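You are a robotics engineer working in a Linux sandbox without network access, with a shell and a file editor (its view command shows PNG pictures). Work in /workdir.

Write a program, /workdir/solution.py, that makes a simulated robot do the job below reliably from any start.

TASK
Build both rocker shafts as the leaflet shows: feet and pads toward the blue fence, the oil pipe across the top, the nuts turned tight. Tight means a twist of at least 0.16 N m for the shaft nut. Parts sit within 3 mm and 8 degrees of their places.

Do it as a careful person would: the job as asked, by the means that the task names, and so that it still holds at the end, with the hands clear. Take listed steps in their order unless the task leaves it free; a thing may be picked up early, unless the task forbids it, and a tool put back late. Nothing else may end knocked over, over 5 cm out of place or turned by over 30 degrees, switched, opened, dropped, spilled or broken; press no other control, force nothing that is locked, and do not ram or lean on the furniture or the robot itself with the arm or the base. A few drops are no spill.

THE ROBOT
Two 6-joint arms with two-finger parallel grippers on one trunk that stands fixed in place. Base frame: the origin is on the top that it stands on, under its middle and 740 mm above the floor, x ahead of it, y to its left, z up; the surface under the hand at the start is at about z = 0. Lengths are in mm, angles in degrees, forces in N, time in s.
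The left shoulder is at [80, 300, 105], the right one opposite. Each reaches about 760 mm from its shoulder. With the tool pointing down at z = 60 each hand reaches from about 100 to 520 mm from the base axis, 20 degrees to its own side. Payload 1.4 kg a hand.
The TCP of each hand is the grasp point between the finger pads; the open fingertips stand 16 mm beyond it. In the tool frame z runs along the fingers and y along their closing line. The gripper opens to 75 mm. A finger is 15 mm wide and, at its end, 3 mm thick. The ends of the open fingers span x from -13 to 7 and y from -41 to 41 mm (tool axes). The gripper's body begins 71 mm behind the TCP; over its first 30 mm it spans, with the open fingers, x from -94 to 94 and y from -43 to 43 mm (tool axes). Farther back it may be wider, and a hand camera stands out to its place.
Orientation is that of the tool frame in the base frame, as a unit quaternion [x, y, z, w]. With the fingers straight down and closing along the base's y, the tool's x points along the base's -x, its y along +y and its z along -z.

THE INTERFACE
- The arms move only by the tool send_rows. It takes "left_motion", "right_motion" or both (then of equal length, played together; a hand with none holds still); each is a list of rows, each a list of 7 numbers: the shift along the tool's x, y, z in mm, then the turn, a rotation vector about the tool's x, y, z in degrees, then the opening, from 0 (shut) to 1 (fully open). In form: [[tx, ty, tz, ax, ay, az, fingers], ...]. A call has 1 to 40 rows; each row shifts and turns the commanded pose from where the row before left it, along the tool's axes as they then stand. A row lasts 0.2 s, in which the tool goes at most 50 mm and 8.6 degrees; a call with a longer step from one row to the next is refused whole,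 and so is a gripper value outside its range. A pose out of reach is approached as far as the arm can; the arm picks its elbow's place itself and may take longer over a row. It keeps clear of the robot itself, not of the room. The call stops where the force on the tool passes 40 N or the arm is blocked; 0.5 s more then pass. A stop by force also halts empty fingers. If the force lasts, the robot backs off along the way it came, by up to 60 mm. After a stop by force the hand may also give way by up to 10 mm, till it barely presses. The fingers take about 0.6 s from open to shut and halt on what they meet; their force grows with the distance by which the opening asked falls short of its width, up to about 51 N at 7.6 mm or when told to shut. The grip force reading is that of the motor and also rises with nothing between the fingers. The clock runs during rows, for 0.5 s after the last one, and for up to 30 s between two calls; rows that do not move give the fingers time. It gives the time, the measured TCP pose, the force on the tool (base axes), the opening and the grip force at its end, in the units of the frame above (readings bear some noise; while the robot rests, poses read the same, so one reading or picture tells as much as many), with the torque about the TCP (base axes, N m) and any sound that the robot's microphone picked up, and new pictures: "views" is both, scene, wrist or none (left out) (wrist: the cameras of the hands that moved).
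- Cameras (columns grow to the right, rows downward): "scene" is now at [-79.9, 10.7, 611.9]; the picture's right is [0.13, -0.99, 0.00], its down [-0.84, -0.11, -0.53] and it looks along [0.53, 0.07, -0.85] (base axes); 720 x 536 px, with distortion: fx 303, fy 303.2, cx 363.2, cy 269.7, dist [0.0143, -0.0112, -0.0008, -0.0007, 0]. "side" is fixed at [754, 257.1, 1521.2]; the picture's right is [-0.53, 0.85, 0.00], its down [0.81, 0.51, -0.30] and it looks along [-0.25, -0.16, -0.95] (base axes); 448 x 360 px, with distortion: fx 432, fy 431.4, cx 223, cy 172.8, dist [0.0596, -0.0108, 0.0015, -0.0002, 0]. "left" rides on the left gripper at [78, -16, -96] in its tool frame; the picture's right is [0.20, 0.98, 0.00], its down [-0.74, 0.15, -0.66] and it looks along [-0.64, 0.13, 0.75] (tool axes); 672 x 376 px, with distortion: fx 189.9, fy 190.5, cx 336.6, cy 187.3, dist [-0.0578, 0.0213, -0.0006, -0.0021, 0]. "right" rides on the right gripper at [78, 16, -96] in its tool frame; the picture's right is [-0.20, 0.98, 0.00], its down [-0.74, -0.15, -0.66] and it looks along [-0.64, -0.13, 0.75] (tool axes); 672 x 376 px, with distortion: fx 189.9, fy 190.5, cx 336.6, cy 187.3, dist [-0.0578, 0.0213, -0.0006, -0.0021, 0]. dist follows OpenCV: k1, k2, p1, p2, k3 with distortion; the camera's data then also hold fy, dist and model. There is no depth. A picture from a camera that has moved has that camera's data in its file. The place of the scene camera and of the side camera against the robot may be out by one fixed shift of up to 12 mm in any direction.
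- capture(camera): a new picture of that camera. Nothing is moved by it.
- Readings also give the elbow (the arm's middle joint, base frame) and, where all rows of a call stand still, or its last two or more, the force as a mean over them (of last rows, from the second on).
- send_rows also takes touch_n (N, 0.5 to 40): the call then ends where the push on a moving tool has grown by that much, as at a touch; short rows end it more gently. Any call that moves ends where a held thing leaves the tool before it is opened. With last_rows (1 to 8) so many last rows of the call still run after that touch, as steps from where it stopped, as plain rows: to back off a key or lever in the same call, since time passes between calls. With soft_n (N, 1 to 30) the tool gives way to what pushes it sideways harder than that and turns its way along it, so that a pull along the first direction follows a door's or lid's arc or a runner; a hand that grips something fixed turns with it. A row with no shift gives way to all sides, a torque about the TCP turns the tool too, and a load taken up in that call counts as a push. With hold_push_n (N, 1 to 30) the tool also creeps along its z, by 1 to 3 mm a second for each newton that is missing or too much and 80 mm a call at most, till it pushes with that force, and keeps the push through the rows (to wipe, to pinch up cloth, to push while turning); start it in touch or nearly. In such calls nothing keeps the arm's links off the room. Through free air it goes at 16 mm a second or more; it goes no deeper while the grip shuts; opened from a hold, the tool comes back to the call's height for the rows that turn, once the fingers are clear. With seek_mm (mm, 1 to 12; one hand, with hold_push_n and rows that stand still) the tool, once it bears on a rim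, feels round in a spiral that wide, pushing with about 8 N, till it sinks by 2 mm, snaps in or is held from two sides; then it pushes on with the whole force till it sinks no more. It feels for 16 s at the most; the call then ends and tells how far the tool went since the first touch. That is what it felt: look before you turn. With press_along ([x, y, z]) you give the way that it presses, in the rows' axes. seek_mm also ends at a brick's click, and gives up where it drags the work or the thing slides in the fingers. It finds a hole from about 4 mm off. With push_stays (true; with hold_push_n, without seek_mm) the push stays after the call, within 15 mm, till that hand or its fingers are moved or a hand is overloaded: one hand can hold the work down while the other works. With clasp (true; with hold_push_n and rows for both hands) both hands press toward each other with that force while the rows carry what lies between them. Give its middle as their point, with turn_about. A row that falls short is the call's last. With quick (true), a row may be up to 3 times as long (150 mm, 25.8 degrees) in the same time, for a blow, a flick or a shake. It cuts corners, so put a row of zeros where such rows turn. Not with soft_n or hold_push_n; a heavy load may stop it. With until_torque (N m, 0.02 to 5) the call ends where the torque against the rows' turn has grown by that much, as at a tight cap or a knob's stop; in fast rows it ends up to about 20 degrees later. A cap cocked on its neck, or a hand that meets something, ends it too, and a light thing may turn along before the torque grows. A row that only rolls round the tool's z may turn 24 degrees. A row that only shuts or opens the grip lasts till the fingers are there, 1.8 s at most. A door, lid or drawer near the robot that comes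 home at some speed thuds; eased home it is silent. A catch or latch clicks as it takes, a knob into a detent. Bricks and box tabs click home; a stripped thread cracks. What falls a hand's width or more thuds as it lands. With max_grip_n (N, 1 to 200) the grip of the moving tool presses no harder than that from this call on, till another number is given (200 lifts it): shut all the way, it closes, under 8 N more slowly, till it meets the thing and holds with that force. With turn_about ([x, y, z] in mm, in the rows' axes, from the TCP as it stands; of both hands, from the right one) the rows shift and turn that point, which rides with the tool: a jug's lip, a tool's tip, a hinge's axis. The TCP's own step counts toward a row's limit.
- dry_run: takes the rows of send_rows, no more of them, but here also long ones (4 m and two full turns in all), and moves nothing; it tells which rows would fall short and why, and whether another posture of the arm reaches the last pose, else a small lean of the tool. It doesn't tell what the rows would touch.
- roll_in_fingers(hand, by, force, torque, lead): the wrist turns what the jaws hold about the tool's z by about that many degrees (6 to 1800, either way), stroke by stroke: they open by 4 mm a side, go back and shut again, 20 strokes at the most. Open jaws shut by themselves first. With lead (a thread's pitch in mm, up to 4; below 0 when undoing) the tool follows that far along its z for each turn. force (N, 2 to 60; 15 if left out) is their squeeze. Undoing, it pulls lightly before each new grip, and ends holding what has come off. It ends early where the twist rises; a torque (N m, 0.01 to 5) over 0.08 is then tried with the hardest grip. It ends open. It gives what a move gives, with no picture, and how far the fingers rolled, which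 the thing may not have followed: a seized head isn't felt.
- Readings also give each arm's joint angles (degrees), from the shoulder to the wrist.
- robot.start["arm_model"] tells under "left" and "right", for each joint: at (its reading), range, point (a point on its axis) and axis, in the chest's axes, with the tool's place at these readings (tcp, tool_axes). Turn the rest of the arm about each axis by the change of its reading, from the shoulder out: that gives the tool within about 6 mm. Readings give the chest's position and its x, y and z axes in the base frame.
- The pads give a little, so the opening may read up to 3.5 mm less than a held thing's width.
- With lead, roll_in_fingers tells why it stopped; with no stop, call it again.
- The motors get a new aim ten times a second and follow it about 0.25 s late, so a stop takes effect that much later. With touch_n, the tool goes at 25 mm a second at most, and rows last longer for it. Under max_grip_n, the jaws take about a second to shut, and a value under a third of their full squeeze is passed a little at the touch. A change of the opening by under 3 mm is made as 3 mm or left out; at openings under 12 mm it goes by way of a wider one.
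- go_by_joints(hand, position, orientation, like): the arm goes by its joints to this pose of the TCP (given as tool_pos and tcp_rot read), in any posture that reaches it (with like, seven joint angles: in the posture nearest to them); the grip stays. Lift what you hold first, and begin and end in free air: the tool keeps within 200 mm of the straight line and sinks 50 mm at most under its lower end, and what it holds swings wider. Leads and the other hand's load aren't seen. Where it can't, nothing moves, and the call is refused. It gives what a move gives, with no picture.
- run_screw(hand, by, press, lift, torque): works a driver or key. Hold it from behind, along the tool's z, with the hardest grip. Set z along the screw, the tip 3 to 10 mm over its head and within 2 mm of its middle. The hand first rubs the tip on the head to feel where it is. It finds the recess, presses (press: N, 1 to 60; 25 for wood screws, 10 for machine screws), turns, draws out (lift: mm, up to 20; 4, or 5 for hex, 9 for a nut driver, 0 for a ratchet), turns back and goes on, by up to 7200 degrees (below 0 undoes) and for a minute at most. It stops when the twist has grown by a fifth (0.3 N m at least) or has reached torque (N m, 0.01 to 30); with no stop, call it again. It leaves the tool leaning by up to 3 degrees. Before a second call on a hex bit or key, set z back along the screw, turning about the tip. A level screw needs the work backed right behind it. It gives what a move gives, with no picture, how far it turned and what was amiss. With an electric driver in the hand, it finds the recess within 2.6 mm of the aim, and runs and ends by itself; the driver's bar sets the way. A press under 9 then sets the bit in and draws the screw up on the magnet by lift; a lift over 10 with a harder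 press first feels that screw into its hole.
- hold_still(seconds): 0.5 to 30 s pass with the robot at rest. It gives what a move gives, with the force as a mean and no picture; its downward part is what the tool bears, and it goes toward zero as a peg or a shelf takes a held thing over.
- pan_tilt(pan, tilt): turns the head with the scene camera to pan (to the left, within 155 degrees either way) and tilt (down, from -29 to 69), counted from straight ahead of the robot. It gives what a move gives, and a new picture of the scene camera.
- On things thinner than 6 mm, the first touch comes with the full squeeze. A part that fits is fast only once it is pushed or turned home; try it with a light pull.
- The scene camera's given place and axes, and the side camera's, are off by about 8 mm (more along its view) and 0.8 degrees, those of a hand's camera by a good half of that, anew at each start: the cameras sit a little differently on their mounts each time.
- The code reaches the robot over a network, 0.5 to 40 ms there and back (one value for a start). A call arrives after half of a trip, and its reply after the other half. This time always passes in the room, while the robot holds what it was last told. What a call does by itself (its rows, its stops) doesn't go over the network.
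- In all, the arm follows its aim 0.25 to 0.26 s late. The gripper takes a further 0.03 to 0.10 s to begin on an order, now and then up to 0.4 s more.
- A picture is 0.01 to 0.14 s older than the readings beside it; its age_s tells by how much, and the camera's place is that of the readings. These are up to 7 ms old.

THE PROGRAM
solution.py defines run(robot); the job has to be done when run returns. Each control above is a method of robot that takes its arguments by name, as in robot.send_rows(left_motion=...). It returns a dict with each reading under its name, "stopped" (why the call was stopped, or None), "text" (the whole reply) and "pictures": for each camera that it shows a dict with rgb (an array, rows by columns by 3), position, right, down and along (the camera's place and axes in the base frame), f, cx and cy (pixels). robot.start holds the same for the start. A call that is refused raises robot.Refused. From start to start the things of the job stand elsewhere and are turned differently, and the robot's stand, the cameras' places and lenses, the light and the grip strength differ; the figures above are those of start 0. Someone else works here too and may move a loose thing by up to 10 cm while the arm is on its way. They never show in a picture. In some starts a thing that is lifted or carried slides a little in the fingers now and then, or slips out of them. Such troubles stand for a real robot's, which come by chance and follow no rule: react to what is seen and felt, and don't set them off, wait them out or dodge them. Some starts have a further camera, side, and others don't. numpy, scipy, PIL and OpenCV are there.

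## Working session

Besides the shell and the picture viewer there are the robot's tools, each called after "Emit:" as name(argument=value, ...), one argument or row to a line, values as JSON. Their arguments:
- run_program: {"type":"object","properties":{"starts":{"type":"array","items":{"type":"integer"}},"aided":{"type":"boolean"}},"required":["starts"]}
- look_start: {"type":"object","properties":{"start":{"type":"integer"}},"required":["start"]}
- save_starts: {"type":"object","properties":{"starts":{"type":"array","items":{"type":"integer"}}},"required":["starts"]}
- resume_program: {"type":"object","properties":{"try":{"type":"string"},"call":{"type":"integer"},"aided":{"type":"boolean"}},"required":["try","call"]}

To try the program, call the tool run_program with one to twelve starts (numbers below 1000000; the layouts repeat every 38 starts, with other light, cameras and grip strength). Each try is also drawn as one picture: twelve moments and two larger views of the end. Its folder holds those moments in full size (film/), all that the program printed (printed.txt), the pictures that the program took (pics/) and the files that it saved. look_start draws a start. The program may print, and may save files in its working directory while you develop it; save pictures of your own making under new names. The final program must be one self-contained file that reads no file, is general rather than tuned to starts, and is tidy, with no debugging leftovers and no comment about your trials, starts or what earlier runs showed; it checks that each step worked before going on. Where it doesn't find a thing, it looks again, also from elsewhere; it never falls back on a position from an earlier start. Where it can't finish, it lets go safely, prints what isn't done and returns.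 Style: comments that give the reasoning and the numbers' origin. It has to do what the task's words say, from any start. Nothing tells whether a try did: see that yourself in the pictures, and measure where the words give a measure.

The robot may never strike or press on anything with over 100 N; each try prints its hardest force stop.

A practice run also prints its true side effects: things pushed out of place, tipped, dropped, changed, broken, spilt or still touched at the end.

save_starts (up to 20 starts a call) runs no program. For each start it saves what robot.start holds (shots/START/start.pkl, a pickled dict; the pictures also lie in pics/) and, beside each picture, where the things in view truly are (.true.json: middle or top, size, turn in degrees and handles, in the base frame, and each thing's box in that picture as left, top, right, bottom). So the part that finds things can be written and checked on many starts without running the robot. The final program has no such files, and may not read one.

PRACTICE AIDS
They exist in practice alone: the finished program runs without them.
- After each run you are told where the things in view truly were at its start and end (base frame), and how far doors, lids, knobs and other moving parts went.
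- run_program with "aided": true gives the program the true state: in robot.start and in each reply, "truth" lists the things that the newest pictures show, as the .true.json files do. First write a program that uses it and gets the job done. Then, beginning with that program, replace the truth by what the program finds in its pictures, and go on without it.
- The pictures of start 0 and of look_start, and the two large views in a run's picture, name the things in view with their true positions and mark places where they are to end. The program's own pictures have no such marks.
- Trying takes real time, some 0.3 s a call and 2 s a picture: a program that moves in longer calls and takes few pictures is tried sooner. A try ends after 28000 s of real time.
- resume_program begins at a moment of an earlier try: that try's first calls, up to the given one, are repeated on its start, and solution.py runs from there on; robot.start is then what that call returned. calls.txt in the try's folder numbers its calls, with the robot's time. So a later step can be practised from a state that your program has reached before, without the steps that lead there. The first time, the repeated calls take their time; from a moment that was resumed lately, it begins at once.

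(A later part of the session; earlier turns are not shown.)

View /workdir/runs/026_start93/film.png

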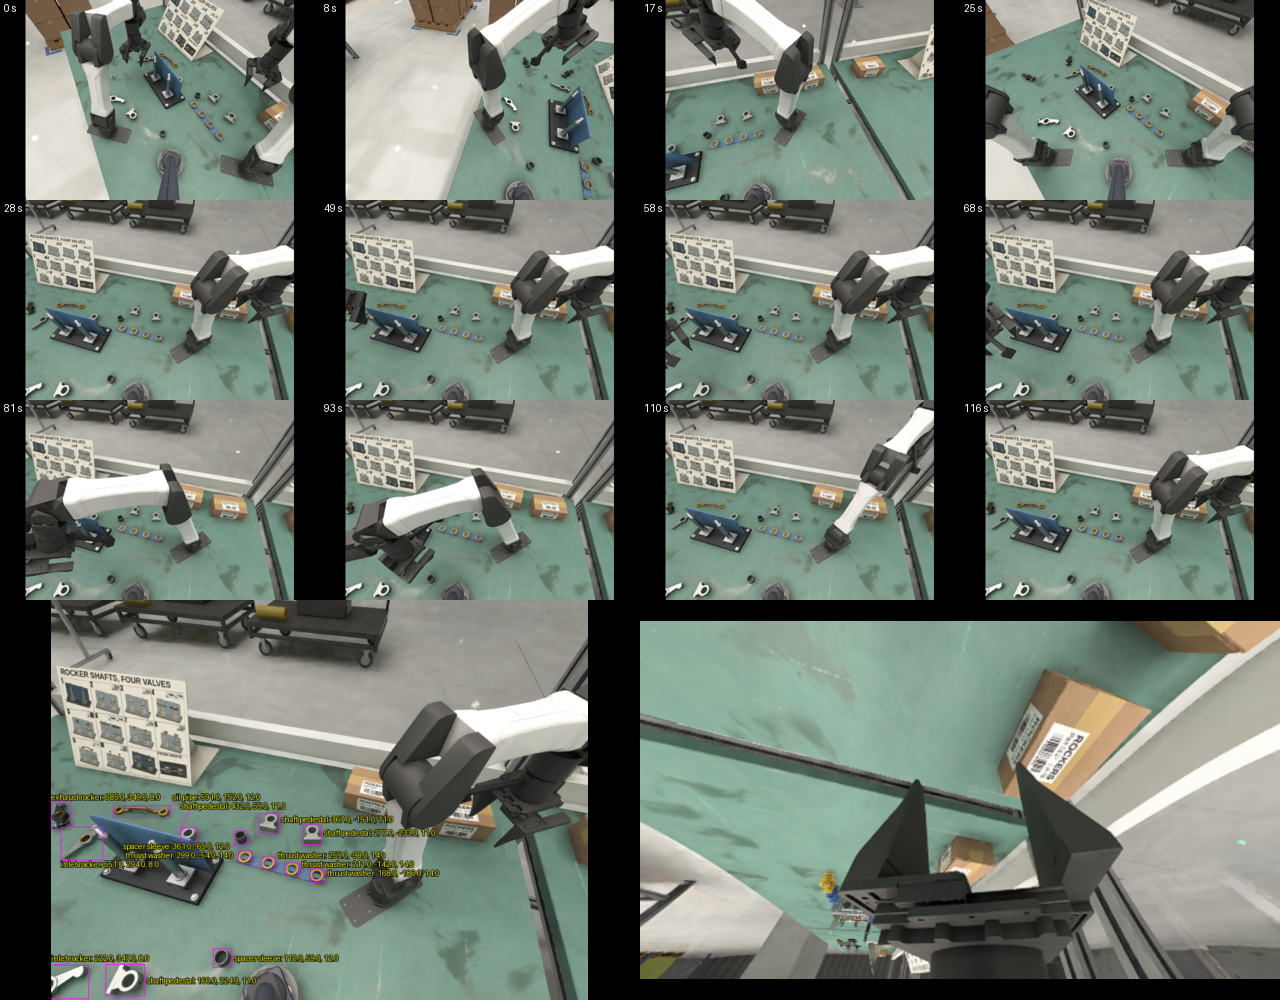

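```bash
cd /workdir; wc -l src/*.py; cat src/a_geometry.py src/b_shapes.py src/c_parts.py
```

```text
   252 src/a_geometry.py
   146 src/b_shapes.py
   167 src/c_parts.py
   255 src/d_vision.py
   213 src/e_room.py
   206 src/f_arm.py
   195 src/g_plan.py
   220 src/h_find.py
   273 src/i_moves.py
   427 src/j_job.py
  2354 total
from collections import Counter
from itertools import product
from operator import itemgetter

import cv2
import numpy as np
from scipy.sparse.csgraph import dijkstra
from scipy.spatial.transform import Rotation

# ----------------------------------------------------------------------------
# Geometry. Poses are 4 x 4 matrices; lengths are in mm and angles in degrees.
# ----------------------------------------------------------------------------
inv = np.linalg.inv
norm = np.linalg.norm


def pose(rot=None, at=(0, 0, 0)):
    rot = np.eye(3) if rot is None else np.asarray(rot)
    at = np.asarray(at, float)
    out = np.zeros(np.broadcast_shapes(rot.shape[:-2], at.shape[:-1]) + (4, 4))
    out[..., :3, :3], out[..., :3, 3], out[..., 3, 3] = rot, at, 1
    return out


def turn(axis, angle):
    """Rotation(s) about the axis 0, 1 or 2."""
    a = np.radians(angle)
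    i, j = (axis + 1) % 3, (axis + 2) % 3
    out = np.zeros(np.shape(a) + (3, 3))
    out[..., axis, axis] = 1
    out[..., i, i] = out[..., j, j] = np.cos(a)
    out[..., j, i], out[..., i, j] = np.sin(a), -np.sin(a)
    return out


def flat(x, y, z=0.0, yaw=0.0):
    """The pose of something that lies level."""
    return pose(turn(2, yaw), np.stack(np.broadcast_arrays(x, y, z), -1))


def nudge(v):
    """The pose of a shift v[:3] and a rotation vector v[3:]."""
    v = np.asarray(v, float)
    return pose(Rotation.from_rotvec(v[..., 3:], degrees=True).as_matrix(), v[..., :3])


def rotvec(rot):
    return Rotation.from_matrix(rot).as_rotvec(degrees=True)


def six(frame):
    """The inverse of nudge."""
    return np.concatenate([frame[..., :3, 3], rotvec(frame[..., :3, :3])], -1)


def place(frame, points):
    """Points of a frame (or of a stack of frames) in the frame above it."""
    return points @ np.swapaxes(frame[..., :3, :3], -1, -2) + frame[..., None, :3, 3]


def shifted(frame, by):
    out = frame.copy()
    out[..., :3, 3] += by
    return out


def slid(frame, x, y, yaw):
    """The frame, shifted over the bench and turned about the upright through its origin."""
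    spot = pose(at=frame[:3, 3])
    return spot @ flat(x, y, 0, yaw) @ inv(spot) @ frame


def lowest(frames, balls):
    """The height of the lowest of a frame's balls (x, y, z, radius)."""
    return (frames[..., 2, :3] @ balls[:, :3].T - balls[:, 3]).min(-1) + frames[..., 2, 3]


def yaw_of(frame):
    return np.degrees(np.arctan2(frame[..., 1, 0] - frame[..., 0, 1],
                                 frame[..., 0, 0] + frame[..., 1, 1]))


def lean_of(frame):
    return np.degrees(np.arccos(np.clip(frame[..., 2, 2], -1, 1)))


def wrap(angle, period=360.0):
    return (angle + period / 2) % period - period / 2


def attitude(heading, pitch):
    """Fingers down, then swung toward the heading by pitch: the closing line stays level."""
    return turn(2, heading) @ turn(1, 180.0 - np.asarray(pitch))


def heading_of(tool):
    """The way that the hand faces; the closing line lies across it."""
    return np.degrees(np.arctan2(-tool[..., 0, 1], tool[..., 1, 1]))


def between(a, b, steps):
    """Poses on the straight way from a (left out) to b."""
    t = np.arange(1, steps + 1)[:, None] / steps
    swing = Rotation.from_rotvec(t * rotvec(a[:3, :3].T @ b[:3, :3]), degrees=True)
    return pose(a[:3, :3] @ swing.as_matrix(), a[:3, 3] + t * (b[:3, 3] - a[:3, 3]))


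# ----------------------------------------------------------------------------
# The arm's kinematics, with the lengths that robot.start["arm_model"] gives.
# Joints: base yaw, shoulder, elbow, wrist pitch, wrist yaw, roll; the same signs for both arms.
# ----------------------------------------------------------------------------
SIDE = {"left": 1, "right": -1}
OTHER = {"left": "right", "right": "left"}
BASE = {hand: np.array([60.0, 300.0 * side, 0.0]) for hand, side in SIDE.items()}
SHOULDER = (20.0, 105.0)            # out from the base axis, and up
UPPER_ARM, FOREARM, WRIST = 264.0, 252.2, 74.0
FOREARM_CRANK = 13.76               # the forearm's line against the elbow's reading
TCP_FROM_WRIST = np.array([43.95, 0.0, 166.3])   # the fingers stand off the roll axis
JOINT_LOW = np.array([-148.0, -88, 2, -88, -88, -118])
JOINT_HIGH = np.array([148.0, 118, 175, 88, 88, 118])


def links(hand, q):
    """The shoulder, elbow and wrist points and the tool's pose for joint angles q[..., 6]."""
    q = np.asarray(q, float)
    yaw = turn(2, q[..., 0])

    def along(angle, length):
        return (yaw @ turn(1, angle))[..., 2] * length

    shoulder = BASE[hand] + yaw @ np.array([SHOULDER[0], 0, SHOULDER[1]])
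    elbow = shoulder + along(q[..., 1], UPPER_ARM)
    wrist = elbow + along(q[..., 1] + q[..., 2] - FOREARM_CRANK, FOREARM)
    pitch = q[..., 1:4].sum(-1)
    pivot = wrist + along(pitch, WRIST)
    rot = yaw @ turn(1, pitch) @ turn(0, q[..., 4]) @ turn(2, q[..., 5])
    return shoulder, elbow, wrist, pivot, pose(rot, pivot + rot @ TCP_FROM_WRIST)


def forward(hand, q):
    return links(hand, q)[-1]


def inverse(hand, tool):
    """Joint angles for tool poses; out of reach the elbow comes out stretched."""
    rot = tool[..., :3, :3]
    pivot = tool[..., :3, 3] - rot @ TCP_FROM_WRIST - BASE[hand]
    yaw = np.degrees(np.arctan2(pivot[..., 1], pivot[..., 0]))
    local = turn(2, -yaw) @ rot
    pitch = np.degrees(np.arctan2(local[..., 0, 2], local[..., 2, 2])) % 360
    side = -np.degrees(np.arcsin(np.clip(local[..., 1, 2], -1, 1)))
    roll = np.degrees(np.arctan2(local[..., 1, 0], local[..., 1, 1]))
    radius = np.hypot(pivot[..., 0], pivot[..., 1])
    out = radius - SHOULDER[0] - WRIST * np.sin(np.radians(pitch))
    up = pivot[..., 2] - SHOULDER[1] - WRIST * np.cos(np.radians(pitch))
    cosine = (out ** 2 + up ** 2 - UPPER_ARM ** 2 - FOREARM ** 2) / (2 * UPPER_ARM * FOREARM)
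    bend = np.arccos(np.clip(cosine, -1, 1))
    lean = np.degrees(np.arctan2(out, up)
                      - np.arctan2(FOREARM * np.sin(bend), UPPER_ARM + FOREARM * np.cos(bend)))
    elbow = np.degrees(bend) + FOREARM_CRANK
    return np.stack([yaw, lean, elbow, pitch - lean - elbow, side, roll], -1)


def leeway(q):
    """How many degrees the joints keep from the nearest limit."""
    angles = np.radians([q[..., 1], q[..., 1] + q[..., 2] - FOREARM_CRANK, q[..., 1:4].sum(-1)])
    radius = SHOULDER[0] + np.tensordot([UPPER_ARM, FOREARM, WRIST], np.sin(angles), 1)
    # A stretched elbow and a wrist over the base axis are singular, so they count as limits. So does
    # the fold of elbow and wrist from which dry_run tells that the arm would meet itself.
    return np.min([np.minimum(q - JOINT_LOW, JOINT_HIGH - q).min(-1), q[..., 2] - FOREARM_CRANK - 12,
                   (radius - 50) / 4, 167 - q[..., 2] - q[..., 3] / 2], 0)


def gravity_levers(hand, q):
    """What gravity does at each joint, from rough link weights (in kg m)."""
    q = np.asarray(q, float)
    shoulder, elbow, wrist, pivot, tool = links(hand, q)
    yaw = turn(2, q[..., 0])
    across = yaw[..., 1]
    grip = pivot + tool[..., :3, :3] @ np.array([5.0, 0, 70])
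    masses = [(1.4, (shoulder + elbow) / 2), (1.0, (elbow + wrist) / 2), (0.4, wrist),
              (0.4, pivot), (0.7, grip)]
    joints = [(shoulder, across, 0), (elbow, across, 1), (wrist, across, 3),
              (pivot, (yaw @ turn(1, q[..., 1:4].sum(-1)))[..., 0], 4), (pivot, tool[..., :3, 2], 4)]
    out = [sum(m * (np.cross(at - point, [0, 0, -1]) * axis).sum(-1) for m, at in masses[first:])
           for point, axis, first in joints]
    return np.stack([0 * out[0]] + out, -1) / 1000


# Roughly how many mm the fingertips travel for a degree of each joint.
JOINT_TRAVEL = np.array([7.0, 8, 7, 4.5, 3.2, 1.5])


class Chain:
    """Where an arm truly is for given joint readings: a Kalman filter fed by its own camera.

    The state is the base's error (6), the joints' offsets (6), their give under gravity (6), a
    shift of the tool (3) and a local rest (6) that fades as the arm moves on. The spreads are
    those of fits to many views of the fixture; the wrist's offsets are by far the largest.
    """
    SPREAD = np.array([12, 12, 6, 0.6, 0.6, 2, 0.1, 0.3, 0.3, 3, 2, 4, 0.01, 0.2, 0.2, 2, 2, 2,
                       2, 1, 4, 0.6, 0.6, 0.6, 0.15, 0.15, 0.15])
    GIVE = np.array([0, 0.35, 0.2, 3, 4, 0])     # degrees per kg m
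    LOCAL = slice(21, 27)

    def __init__(self, hand):
        self.hand = hand
        self.state, self.covariance = np.zeros(len(self.SPREAD)), np.diag(self.SPREAD ** 2)

    def parts(self, q, state):
        """The base's correction, the joints' errors and the tool's correction."""
        base = pose(at=BASE[self.hand]) @ nudge(state[..., :6]) @ pose(at=-BASE[self.hand])
        errors = state[..., 6:12] + (self.GIVE + state[..., 12:18]) * gravity_levers(self.hand, q)
        return base, errors, pose(at=state[..., 18:21]) @ nudge(state[..., self.LOCAL])

    def links(self, q):
        """The links in the arm's own frame, and that frame."""
        base, errors, tip = self.parts(q, self.state)
        *points, tool = links(self.hand, q + errors)
        return (*points, tool @ tip, base)

    def tool(self, q, state=None):
        base, errors, tip = self.parts(q, self.state if state is None else state)
        return base @ forward(self.hand, q + errors) @ tip

    def solve(self, tool):
        """The joint readings that bring the tool to these poses."""
        base, _, tip = self.parts(np.zeros(6), self.state)
        true = inverse(self.hand, inv(base) @ tool @ inv(tip))
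        return true - self.parts(true - self.state[6:12], self.state)[1]

    def slopes(self, q):
        return six(inv(self.tool(q)) @ self.tool(q, self.state + 0.01 * np.eye(len(self.state)))).T / 0.01

    def doubt(self, q):
        """The covariance of the tool's pose, as a nudge."""
        slopes = self.slopes(q)
        return slopes @ self.covariance @ slopes.T

    def learn(self, q, found, covariance):
        """Take in a picture's verdict: the tool's nudge and the covariance that is left of doubt."""
        doubt = self.doubt(q)
        gain = self.covariance @ self.slopes(q).T @ inv(doubt)
        self.state = self.state + gain @ found
        self.covariance = self.covariance - gain @ (doubt - covariance) @ gain.T

    def moved(self, distance):
        keep = np.ones(len(self.state))
        keep[self.LOCAL] = np.exp(-distance / 200)
        self.state = self.state * keep
        self.covariance = (self.covariance * np.outer(keep, keep)
                           + np.diag((1 - keep ** 2) * self.SPREAD ** 2))


# ----------------------------------------------------------------------------
# Shapes: the edges that a camera can see of a thing, and the solids that hide edges.
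# ----------------------------------------------------------------------------
def circle(x, y, radius, count=16):
    a = np.arange(count) * 2 * np.pi / count
    return np.c_[x + radius * np.cos(a), y + radius * np.sin(a)]


class Shape:
    """Edge points with their tangents. Where radii isn't 0 the point is on a round bar's axis."""

    def __init__(self):
        self.points, self.tangents, self.radii = np.zeros((0, 3)), np.zeros((0, 3)), np.zeros(0)
        self.solids = []

    def add(self, points, tangents, radius=0.0):
        self.points = np.vstack([self.points, points])
        self.tangents = np.vstack([self.tangents, np.broadcast_to(tangents, np.shape(points))])
        self.radii = np.r_[self.radii, np.broadcast_to(radius, len(points))]

    def line(self, a, b, count, radius=0.0):
        a, b = np.array(a, float), np.array(b, float)
        self.add(a + (np.arange(count)[:, None] + 0.5) / count * (b - a), (b - a) / norm(b - a), radius)

    def arc(self, x, y, z, radius, count, start=0, end=360):
        a = np.radians(start + (np.arange(count) + 0.5) / count * (end - start))
        self.add(np.c_[x + radius * np.cos(a), y + radius * np.sin(a), z + 0 * a],
                 np.c_[-np.sin(a), np.cos(a), 0 * a])

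    def rod(self, a, b, radius, count):
        """A round bar: its two outlines depend on where it is seen from."""
        for signed in {radius, -radius}:
            self.line(a, b, count, signed)

    def prism(self, outline, low, high):
        """An upright convex solid (outline counter-clockwise), kept as half spaces."""
        q = np.array(outline, float)
        side = np.roll(q, -1, 0) - q
        n = np.c_[side[:, 1], -side[:, 0]] / norm(side, axis=1)[:, None]
        self.solids.append(np.vstack([np.c_[n, 0 * n[:, 0], (n * q).sum(1)],
                                      [0, 0, 1, high], [0, 0, -1, -low]]))

    def box(self, x0, x1, y0, y1, z0, z1, bevel, counts, foot=False):
        """A box. Of edges rounded by a bevel only the outline shows."""
        def corners(inset):
            return [(x0 + inset, y0 + inset), (x1 - inset, y0 + inset),
                    (x1 - inset, y1 - inset), (x0 + inset, y1 - inset)]

        self.prism(corners(0.2 * bevel), z0 + 0.2 * bevel, z1 - 0.2 * bevel)
        ends = corners(bevel)
        for i, (a, b) in enumerate(zip(ends, ends[1:] + ends[:1])):
            for z in (z1 - bevel, z0 + bevel)[:1 + foot]:
                self.rod((*a, z), (*b, z), bevel, counts[i % 2])
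            self.rod((*a, z0 + bevel), (*a, z1 - bevel), bevel, counts[2])

    def edges(self, eye):
        toward = eye - self.points
        toward -= self.tangents * (toward * self.tangents).sum(1, keepdims=True)
        far = norm(toward, axis=1, keepdims=True) + 1e-9
        radii = self.radii[:, None]
        near = np.minimum(np.abs(radii) / far, 1.0)
        return self.points + (np.abs(radii) * near * toward + radii * np.sqrt(1 - near ** 2)
                              * np.cross(self.tangents, toward)) / far, self.tangents

    def hides(self, eye, points, shrink=0.4):
        """Which of the points lie behind one of the solids."""
        hidden = np.zeros(len(points), bool)
        for planes in self.solids:
            room = planes[:, 3] - shrink - planes[:, :3] @ eye
            rate = (points - eye) @ planes[:, :3].T
            t = room / np.where(np.abs(rate) < 1e-9, 1e-9, rate)
            enter = np.where(rate <= -1e-9, t, -np.inf).max(1)
            leave = np.where(rate > -1e-9, t, np.inf).min(1)
            hidden |= (enter < leave) & (enter < 1) & (leave > 0)
        return hidden


def in_sight(eye, points, blockers, shrink=0.4):
    """Which points none of the blockers, (shape, pose) pairs, hides."""
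    shown = np.ones(len(points), bool)
    for shape, frame in blockers:
        back = inv(frame)
        shown &= ~shape.hides(place(back, eye[None])[0], place(back, points), shrink)
    return shown


# The fixture, measured from hand camera pictures. Its origin is on the bench midway between the
# shafts; x runs along the fence from the IN shaft to the EX shaft, y toward the fence.
SHAFT_X = (-65.0, 65.0)
PLATE = (-135.1, 124.9, -44.4, 75.2, 2.1, 11.7)     # x0, x1, y0, y1, z0, z1; between its bevels
FENCE = (-129.8, 115.7, 30.1, 38.9, 12.0, 151.1)
BLOCK = (-24.2, 24.2, -22.8, 24.5, 12.0, 34.1)      # under each shaft
BOLT_X, BOLT_Y = (-122.0, 112.0), (-32.1, 63.0)
SEAT_Z, SHOULDER_Z, STUD_TOP = 40.0, 146.0, 176.1
SHAFT_RADIUS, STUD_RADIUS = 9.8, 5.37


def fixture_shape(stacks=(SEAT_Z, SEAT_Z)):
    """stacks: how high the two shafts are covered by parts."""
    shape = Shape()
    shape.box(*PLATE, 0, (24, 12, 1), foot=True)
    shape.box(*FENCE, 4.2, (24, 1, 14))
    shape.line((FENCE[0] + 3, FENCE[2], 14.2), (FENCE[1] - 3, FENCE[2], 14.2), 16)
    for x in BOLT_X:                                # the washers of the front bolts
        shape.arc(x, BOLT_Y[0], 15.4, 8.25, 12)
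    for x, stack in zip(SHAFT_X, stacks):
        shape.box(x + BLOCK[0], x + BLOCK[1], *BLOCK[2:], 0, (5, 5, 2))
        shape.arc(x, 0, 36.8, 15, 12)               # the foot of the boss that the parts sit on
        shape.prism(circle(x, 0, SHAFT_RADIUS), BLOCK[5], SHOULDER_Z)
        shape.prism(circle(x, 0, STUD_RADIUS), SHOULDER_Z, STUD_TOP)
        if stack < SHOULDER_Z - 12:
            shape.rod((x, 0, stack + 5), (x, 0, SHOULDER_Z - 3), SHAFT_RADIUS,
                      int((SHOULDER_Z - stack) / 6))
            shape.arc(x, 0, SHOULDER_Z, 9.45, 12)
        if stack < STUD_TOP - 12:
            shape.rod((x, 0, max(stack, SHOULDER_Z) + 4), (x, 0, STUD_TOP - 3), STUD_RADIUS, 8)
            shape.arc(x, 0, STUD_TOP, 5.05, 8)
    return shape


# A finger's outline in the tool frame, measured from the hand cameras: at each z its thickness
# (on the flat face toward the camera, at x = 5.7) and the x of its curved back.
FINGER_Z = np.array([16.0, 8, 0, -10, -25, -40])
FINGER_THICK = np.array([3.0, 4.44, 5.88, 7.52, 13.53, 19.78])
FINGER_BACK = np.array([-2.0, -12.19, -20.21, -28.7, -41.73, -54.52])
FINGER_FACE = 5.7


def finger_outline(side, gap):
    outer = np.c_[FINGER_FACE + 0 * FINGER_Z, side * (gap / 2 + FINGER_THICK), FINGER_Z]
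    inner = np.c_[FINGER_BACK, side * (gap / 2 + 0.051 * (16 - FINGER_Z)), FINGER_Z]
    return outer, inner


def finger_shape(gap):
    shape = Shape()
    for side in (-1, 1):
        outer, inner = finger_outline(side, gap)
        shape.line((FINGER_FACE, side * gap / 2, 16), outer[0], 3)
        for i in range(5):
            shape.line(outer[i], outer[i + 1], 4)
            if i:
                shape.line(inner[i], inner[i + 1], 4)
    return shape


# ----------------------------------------------------------------------------
# The parts, measured from hand camera pictures. A part's origin is the middle of its bore's lower
# end (the pipe's: midway between its eyes), and in its place it has the fixture's axes.
# ----------------------------------------------------------------------------
PITCHES = (*range(5, 50, 5), 48)    # beyond that the camera would touch the bench


class Hold:
    """A way to hold a part; tool is the tool's pose in the part's frame."""

    def __init__(self, x, y, toe, heading, off, pitch, width):
        heading = heading + off
        self.pitch, self.width, self.toe, self.middle = pitch, width, toe, np.array([x, y, toe + 6, 1])
        self.awkward = 0.1 * abs(off)
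        rot = attitude(heading, pitch)
        # The fingers' lowest corner lies so far behind (x, y) that the pads are centred on it.
        corner = np.array([x, y, toe]) - (8 - 0.22 * pitch) * turn(2, heading)[:, 0]
        self.tool = pose(rot, corner - rot @ (FINGER_FACE, 0, FINGER_Z[0]))

    def at(self, frames):
        """The tool's poses for a part that lies at frames; the fingertips stay over the bench."""
        tools = frames @ self.tool
        tools[..., 2, 3] += np.maximum(0, -self.toe - frames[..., 2, 3])
        return tools


class Kind:
    """period: the turn after which it looks the same (0 for round parts).

    discs (x, y, radius, top) cover it from above. A grip is (x, y, heading, play, width): the
    fingers close across the heading, which may be off by play before they touch the part elsewhere.
    toe is the fingertips' height over the part's underside. pinches (x, y, z, heading, roll, width)
    are all the lines along which fingers could close on it, if only to shift it on the bench.
    """

    def __init__(self, name, height, period, toe, discs, grips, pinches):
        self.name, self.height, self.period = name, height, period
        self.middle = max(height / 2, toe + 5)
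        self.turns = np.arange(0, 360, period or 15)
        self.holds = [Hold(x, y, toe, heading, off, pitch, width) for x, y, heading, play, width in grips
                      for off in np.unique(np.linspace(-play, play, 5)) for pitch in PITCHES]
        self.discs, self.pinches, self.shape = np.array(discs, float), np.array(pinches, float), Shape()
        self.bores, self.face = [], np.zeros((0, 3))    # face: points on its top, to read its colour at
        self.balls = np.array([(x + u, y + v, z, size) for x, y, radius, top in self.discs
                               for size in [min(4, top / 2)] for z in {size, top - size}
                               for u, v in circle(0, 0, radius - size, 8 if radius > 9 else 1 + 3 * (radius > 5))])

    def blocks(self, frame):
        """Posts that cover it, however it lies."""
        x, y, radius, top = self.discs.T
        cos, sin = abs(frame[2, 2]), norm(frame[2, :2])
        return [post(u, v, r + sin * h, w + cos * h + sin * r)
                for (u, v, w), r, h in zip(place(frame, np.c_[x, y, top / 2]), radius, top / 2)]

    def gaps(self, balls):
        """How far balls of its own frame keep from it; below 0 inside."""
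        x, y, radius, top = self.discs.T
        side = np.hypot(balls[..., :1] - x, balls[..., 1:2] - y) - radius
        return corner_gap(side, np.abs(balls[..., 2:3] - top / 2) - top / 2).min(-1) - balls[..., 3]

    def ring(self, x, outer, bore, low, high, arcs=((0, 360),)):
        for start, end in arcs:
            self.shape.arc(x, 0, high, outer, (end - start) // 15, start, end)
            self.shape.arc(x, 0, low, outer, (end - start) // 24, start, end)
        self.shape.arc(x, 0, high, bore, 16)
        self.shape.rod((x, 0, low), (x, 0, high), outer + 0.25, int((high - low) / 4) + 1)
        self.shape.prism(circle(x, 0, outer, 24), low, high)
        self.bores.append((x, bore))
        self.face = np.vstack([self.face, np.c_[circle(x, 0, 0.4 * bore + 0.6 * outer), np.full(16, high)]])

    def wall(self, a, b, low, high, count):
        self.shape.line((*a, high), (*b, high), count)
        self.shape.line((*a, low), (*b, low), (count + 1) // 2)


def make_round(name, outer, height, toe):
    kind = Kind(name, height, 0, toe, [(0, 0, outer, height)], [(0, 0, 0, 0, 2 * outer)],
                [(0, 0, height / 2, 0, 0, 2 * outer)])
    kind.ring(0, outer - 0.15, 10.3, 0.3, height - 0.3)
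    return kind


def make_pedestal():
    kind = Kind("pedestal", 22, 360, 5,
                [(0, 0, 17, 22), (-9, 20, 9, 22), (9, 20, 9, 22), (0, 20, 9, 22),
                 (-19, 25.4, 4, 22), (19, 25.4, 4, 22)],
                [(0, 0, 90, 10, 34), (0, 0, 270, 12, 34), (0, 6, 0, 0, 46.4), (0, 6, 180, 0, 46.4)],
                [(0, 0, 11, 90, 0, 34), (0, 6, 11, 0, 0, 46.4)])
    kind.ring(0, 16.75, 10.45, 0.2, 21.9, ((135, 405),))
    kind.shape.prism([(-22.9, 21.7), (22.9, 21.7), (22.9, 29.4), (-22.9, 29.4)], 0, 21.9)
    kind.shape.prism([(-12.9, 12), (12.9, 12), (17.1, 21.7), (-17.1, 21.7)], 0, 21.9)
    kind.wall((-22.9, 29.4), (22.9, 29.4), 0, 21.9, 12)
    for s in (-1, 1):
        outline = [(s * 12.9, 12), (s * 17.1, 21.7), (s * 22.9, 21.7), (s * 22.9, 29.4)]
        for a, b in zip(outline, outline[1:]):
            kind.wall(a, b, 0, 21.9, 2)
        for corner in outline[2:]:
            kind.shape.line((*corner, 0), (*corner, 21.9), 3)
    return kind


def make_rocker(name, length):
    pad = 8 - length
    kind = Kind(name, 16, 360, 3.5,
                [(0, 0, 17, 16), (-22, 0, 9.5, 15), (-34, 0, 8, 15), (pad, 5.5, 9.5, 15), (22, 0, 9, 15),
                 (36, 0, 8, 16), (36, -12, 7, 15), (36, 15, 5, 13)],
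                [(0, 0, 0, 25, 34), (0, 0, 180, 25, 34)],
                [(0, 0, 8, heading, 0, 34) for heading in (-20, 0, 20)]
                + [(-34, 0, 8, 0, 0, 15), (pad, 5.5, 8, 0, 0, 17.5), (22, 0, 8, 0, 0, 17),
                   (-22, 0, 8, 0, 90, 13), (0, 0, 8, 0, 90, 16)])
    kind.ring(0, 16.7, 10.3, 0.3, 15.7, ((42, 138), (222, 318)))
    shape = kind.shape
    shape.prism([(-length, -3.6), (-12, -10.5), (-12, 10.5), (-length, 3.6)], 1.5, 14.2)
    shape.prism([(12, -10.7), (29, -6.8), (29, 6.8), (12, 10.7)], 1.5, 14.2)
    shape.prism(circle(pad, 6.2, 7.9), 1.5, 14.2)
    shape.prism([(29, -7), (43, -7), (43, 7), (29, 7)], 1.5, 14.2)
    kind.face = np.array([(x, y, 14.2) for x in np.linspace(pad, 26, 12) for y in (-2, 2) if abs(x) > 17])
    kind.wall((-length, -3.6), (-13, -10.4), 1.5, 14.2, 12)
    kind.wall((-13, 10.4), (pad + 9, 6.2), 1.5, 14.2, 8)
    kind.wall((-length, -3.6), (-length, 6.2), 1.5, 14.2, 2)
    shape.arc(pad, 6.2, 14.2, 7.9, 8, 0, 180)
    shape.line((-length, -3.6, 1.5), (-length, -3.6, 14.2), 3)
    for s in (-1, 1):
        kind.wall((13, s * 10.5), (26, s * 7.4), 1.5, 14.2, 4)
    shape.rod((36, -5, 8), (36, 6, 8), 6.8, 3)      # the adjuster's boss, and its screw
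    shape.rod((36, 8, 8), (36, 17, 8), 3.9, 3)
    for y in (-18, 20.3):
        shape.line((34, y, 8), (38, y, 8), 2)
    return kind


def make_pipe():
    kind = Kind("pipe", 8, 180, 10,
                [(s * x, 0, r, top) for s in (-1, 1) for x, r, top in (
                    (65, 14, 8), (47, 5, 8), (38, 5, 9), (29, 5, 17), (20, 5, 24), (12, 5, 24), (4, 5, 24))],
                [(0, 0, 0, 0, 8)],
                [(x, 0, z, 0, roll, 8) for x, z in ((0, 19.5), (42, 4)) for roll in range(0, 180, 20)]
                + [(65, 0, 4, heading, 0, 27.5) for heading in (-40, -20, 0, 20, 40)])
    kind.shape.rod((-19, 0, 19.5), (19, 0, 19.5), 4, 10)
    for s in (-1, 1):
        kind.ring(s * 65, 13.6, 6.65, 0.3, 7.7)
        kind.shape.prism([(s * 44 + u, v) for u, v in ((-9, -3), (9, -3), (9, 3), (-9, 3))], 1, 6)
        kind.shape.rod((s * 50, 0, 4), (s * 37, 0, 4), 4, 3)
        kind.shape.rod((s * 33, 0, 6.2), (s * 23, 0, 17.3), 4, 3)
    return kind


def make_nut():
    kind = Kind("nut", 15, 60, 4, [(0, 0, 11.5, 15)], [(0, 0, 0, 0, 19)], [(0, 0, 8, 0, 0, 19)])
    corners = circle(0, 0, 10.9, 6)
    kind.shape.prism(corners, 0, 15)
    kind.bores, kind.face = [(0, 5.55)], np.c_[circle(0, 0, 7.8), np.full(16, 15)]
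    kind.shape.arc(0, 0, 15, 5.55, 12)
    kind.shape.arc(0, 0, 0.6, 11.2, 14)             # the flange
    for a, b in zip(corners, np.roll(corners, 1, 0)):
        kind.shape.line((*a, 15), (*b, 15), 4)
        kind.shape.line((*a, 2), (*a, 15), 2)
    return kind


PEDESTAL, PIPE, NUT = make_pedestal(), make_pipe(), make_nut()
INLET, EXHAUST = make_rocker("inlet rocker", 59.6), make_rocker("exhaust rocker", 51.6)
WASHER, SLEEVE = make_round("washer", 16, 4, -4), make_round("sleeve", 14, 24, 6)
KINDS = (PEDESTAL, INLET, EXHAUST, WASHER, SLEEVE, PIPE, NUT)
RACK_Z = 12.0       # the washers lie on the ridges of a rack
```

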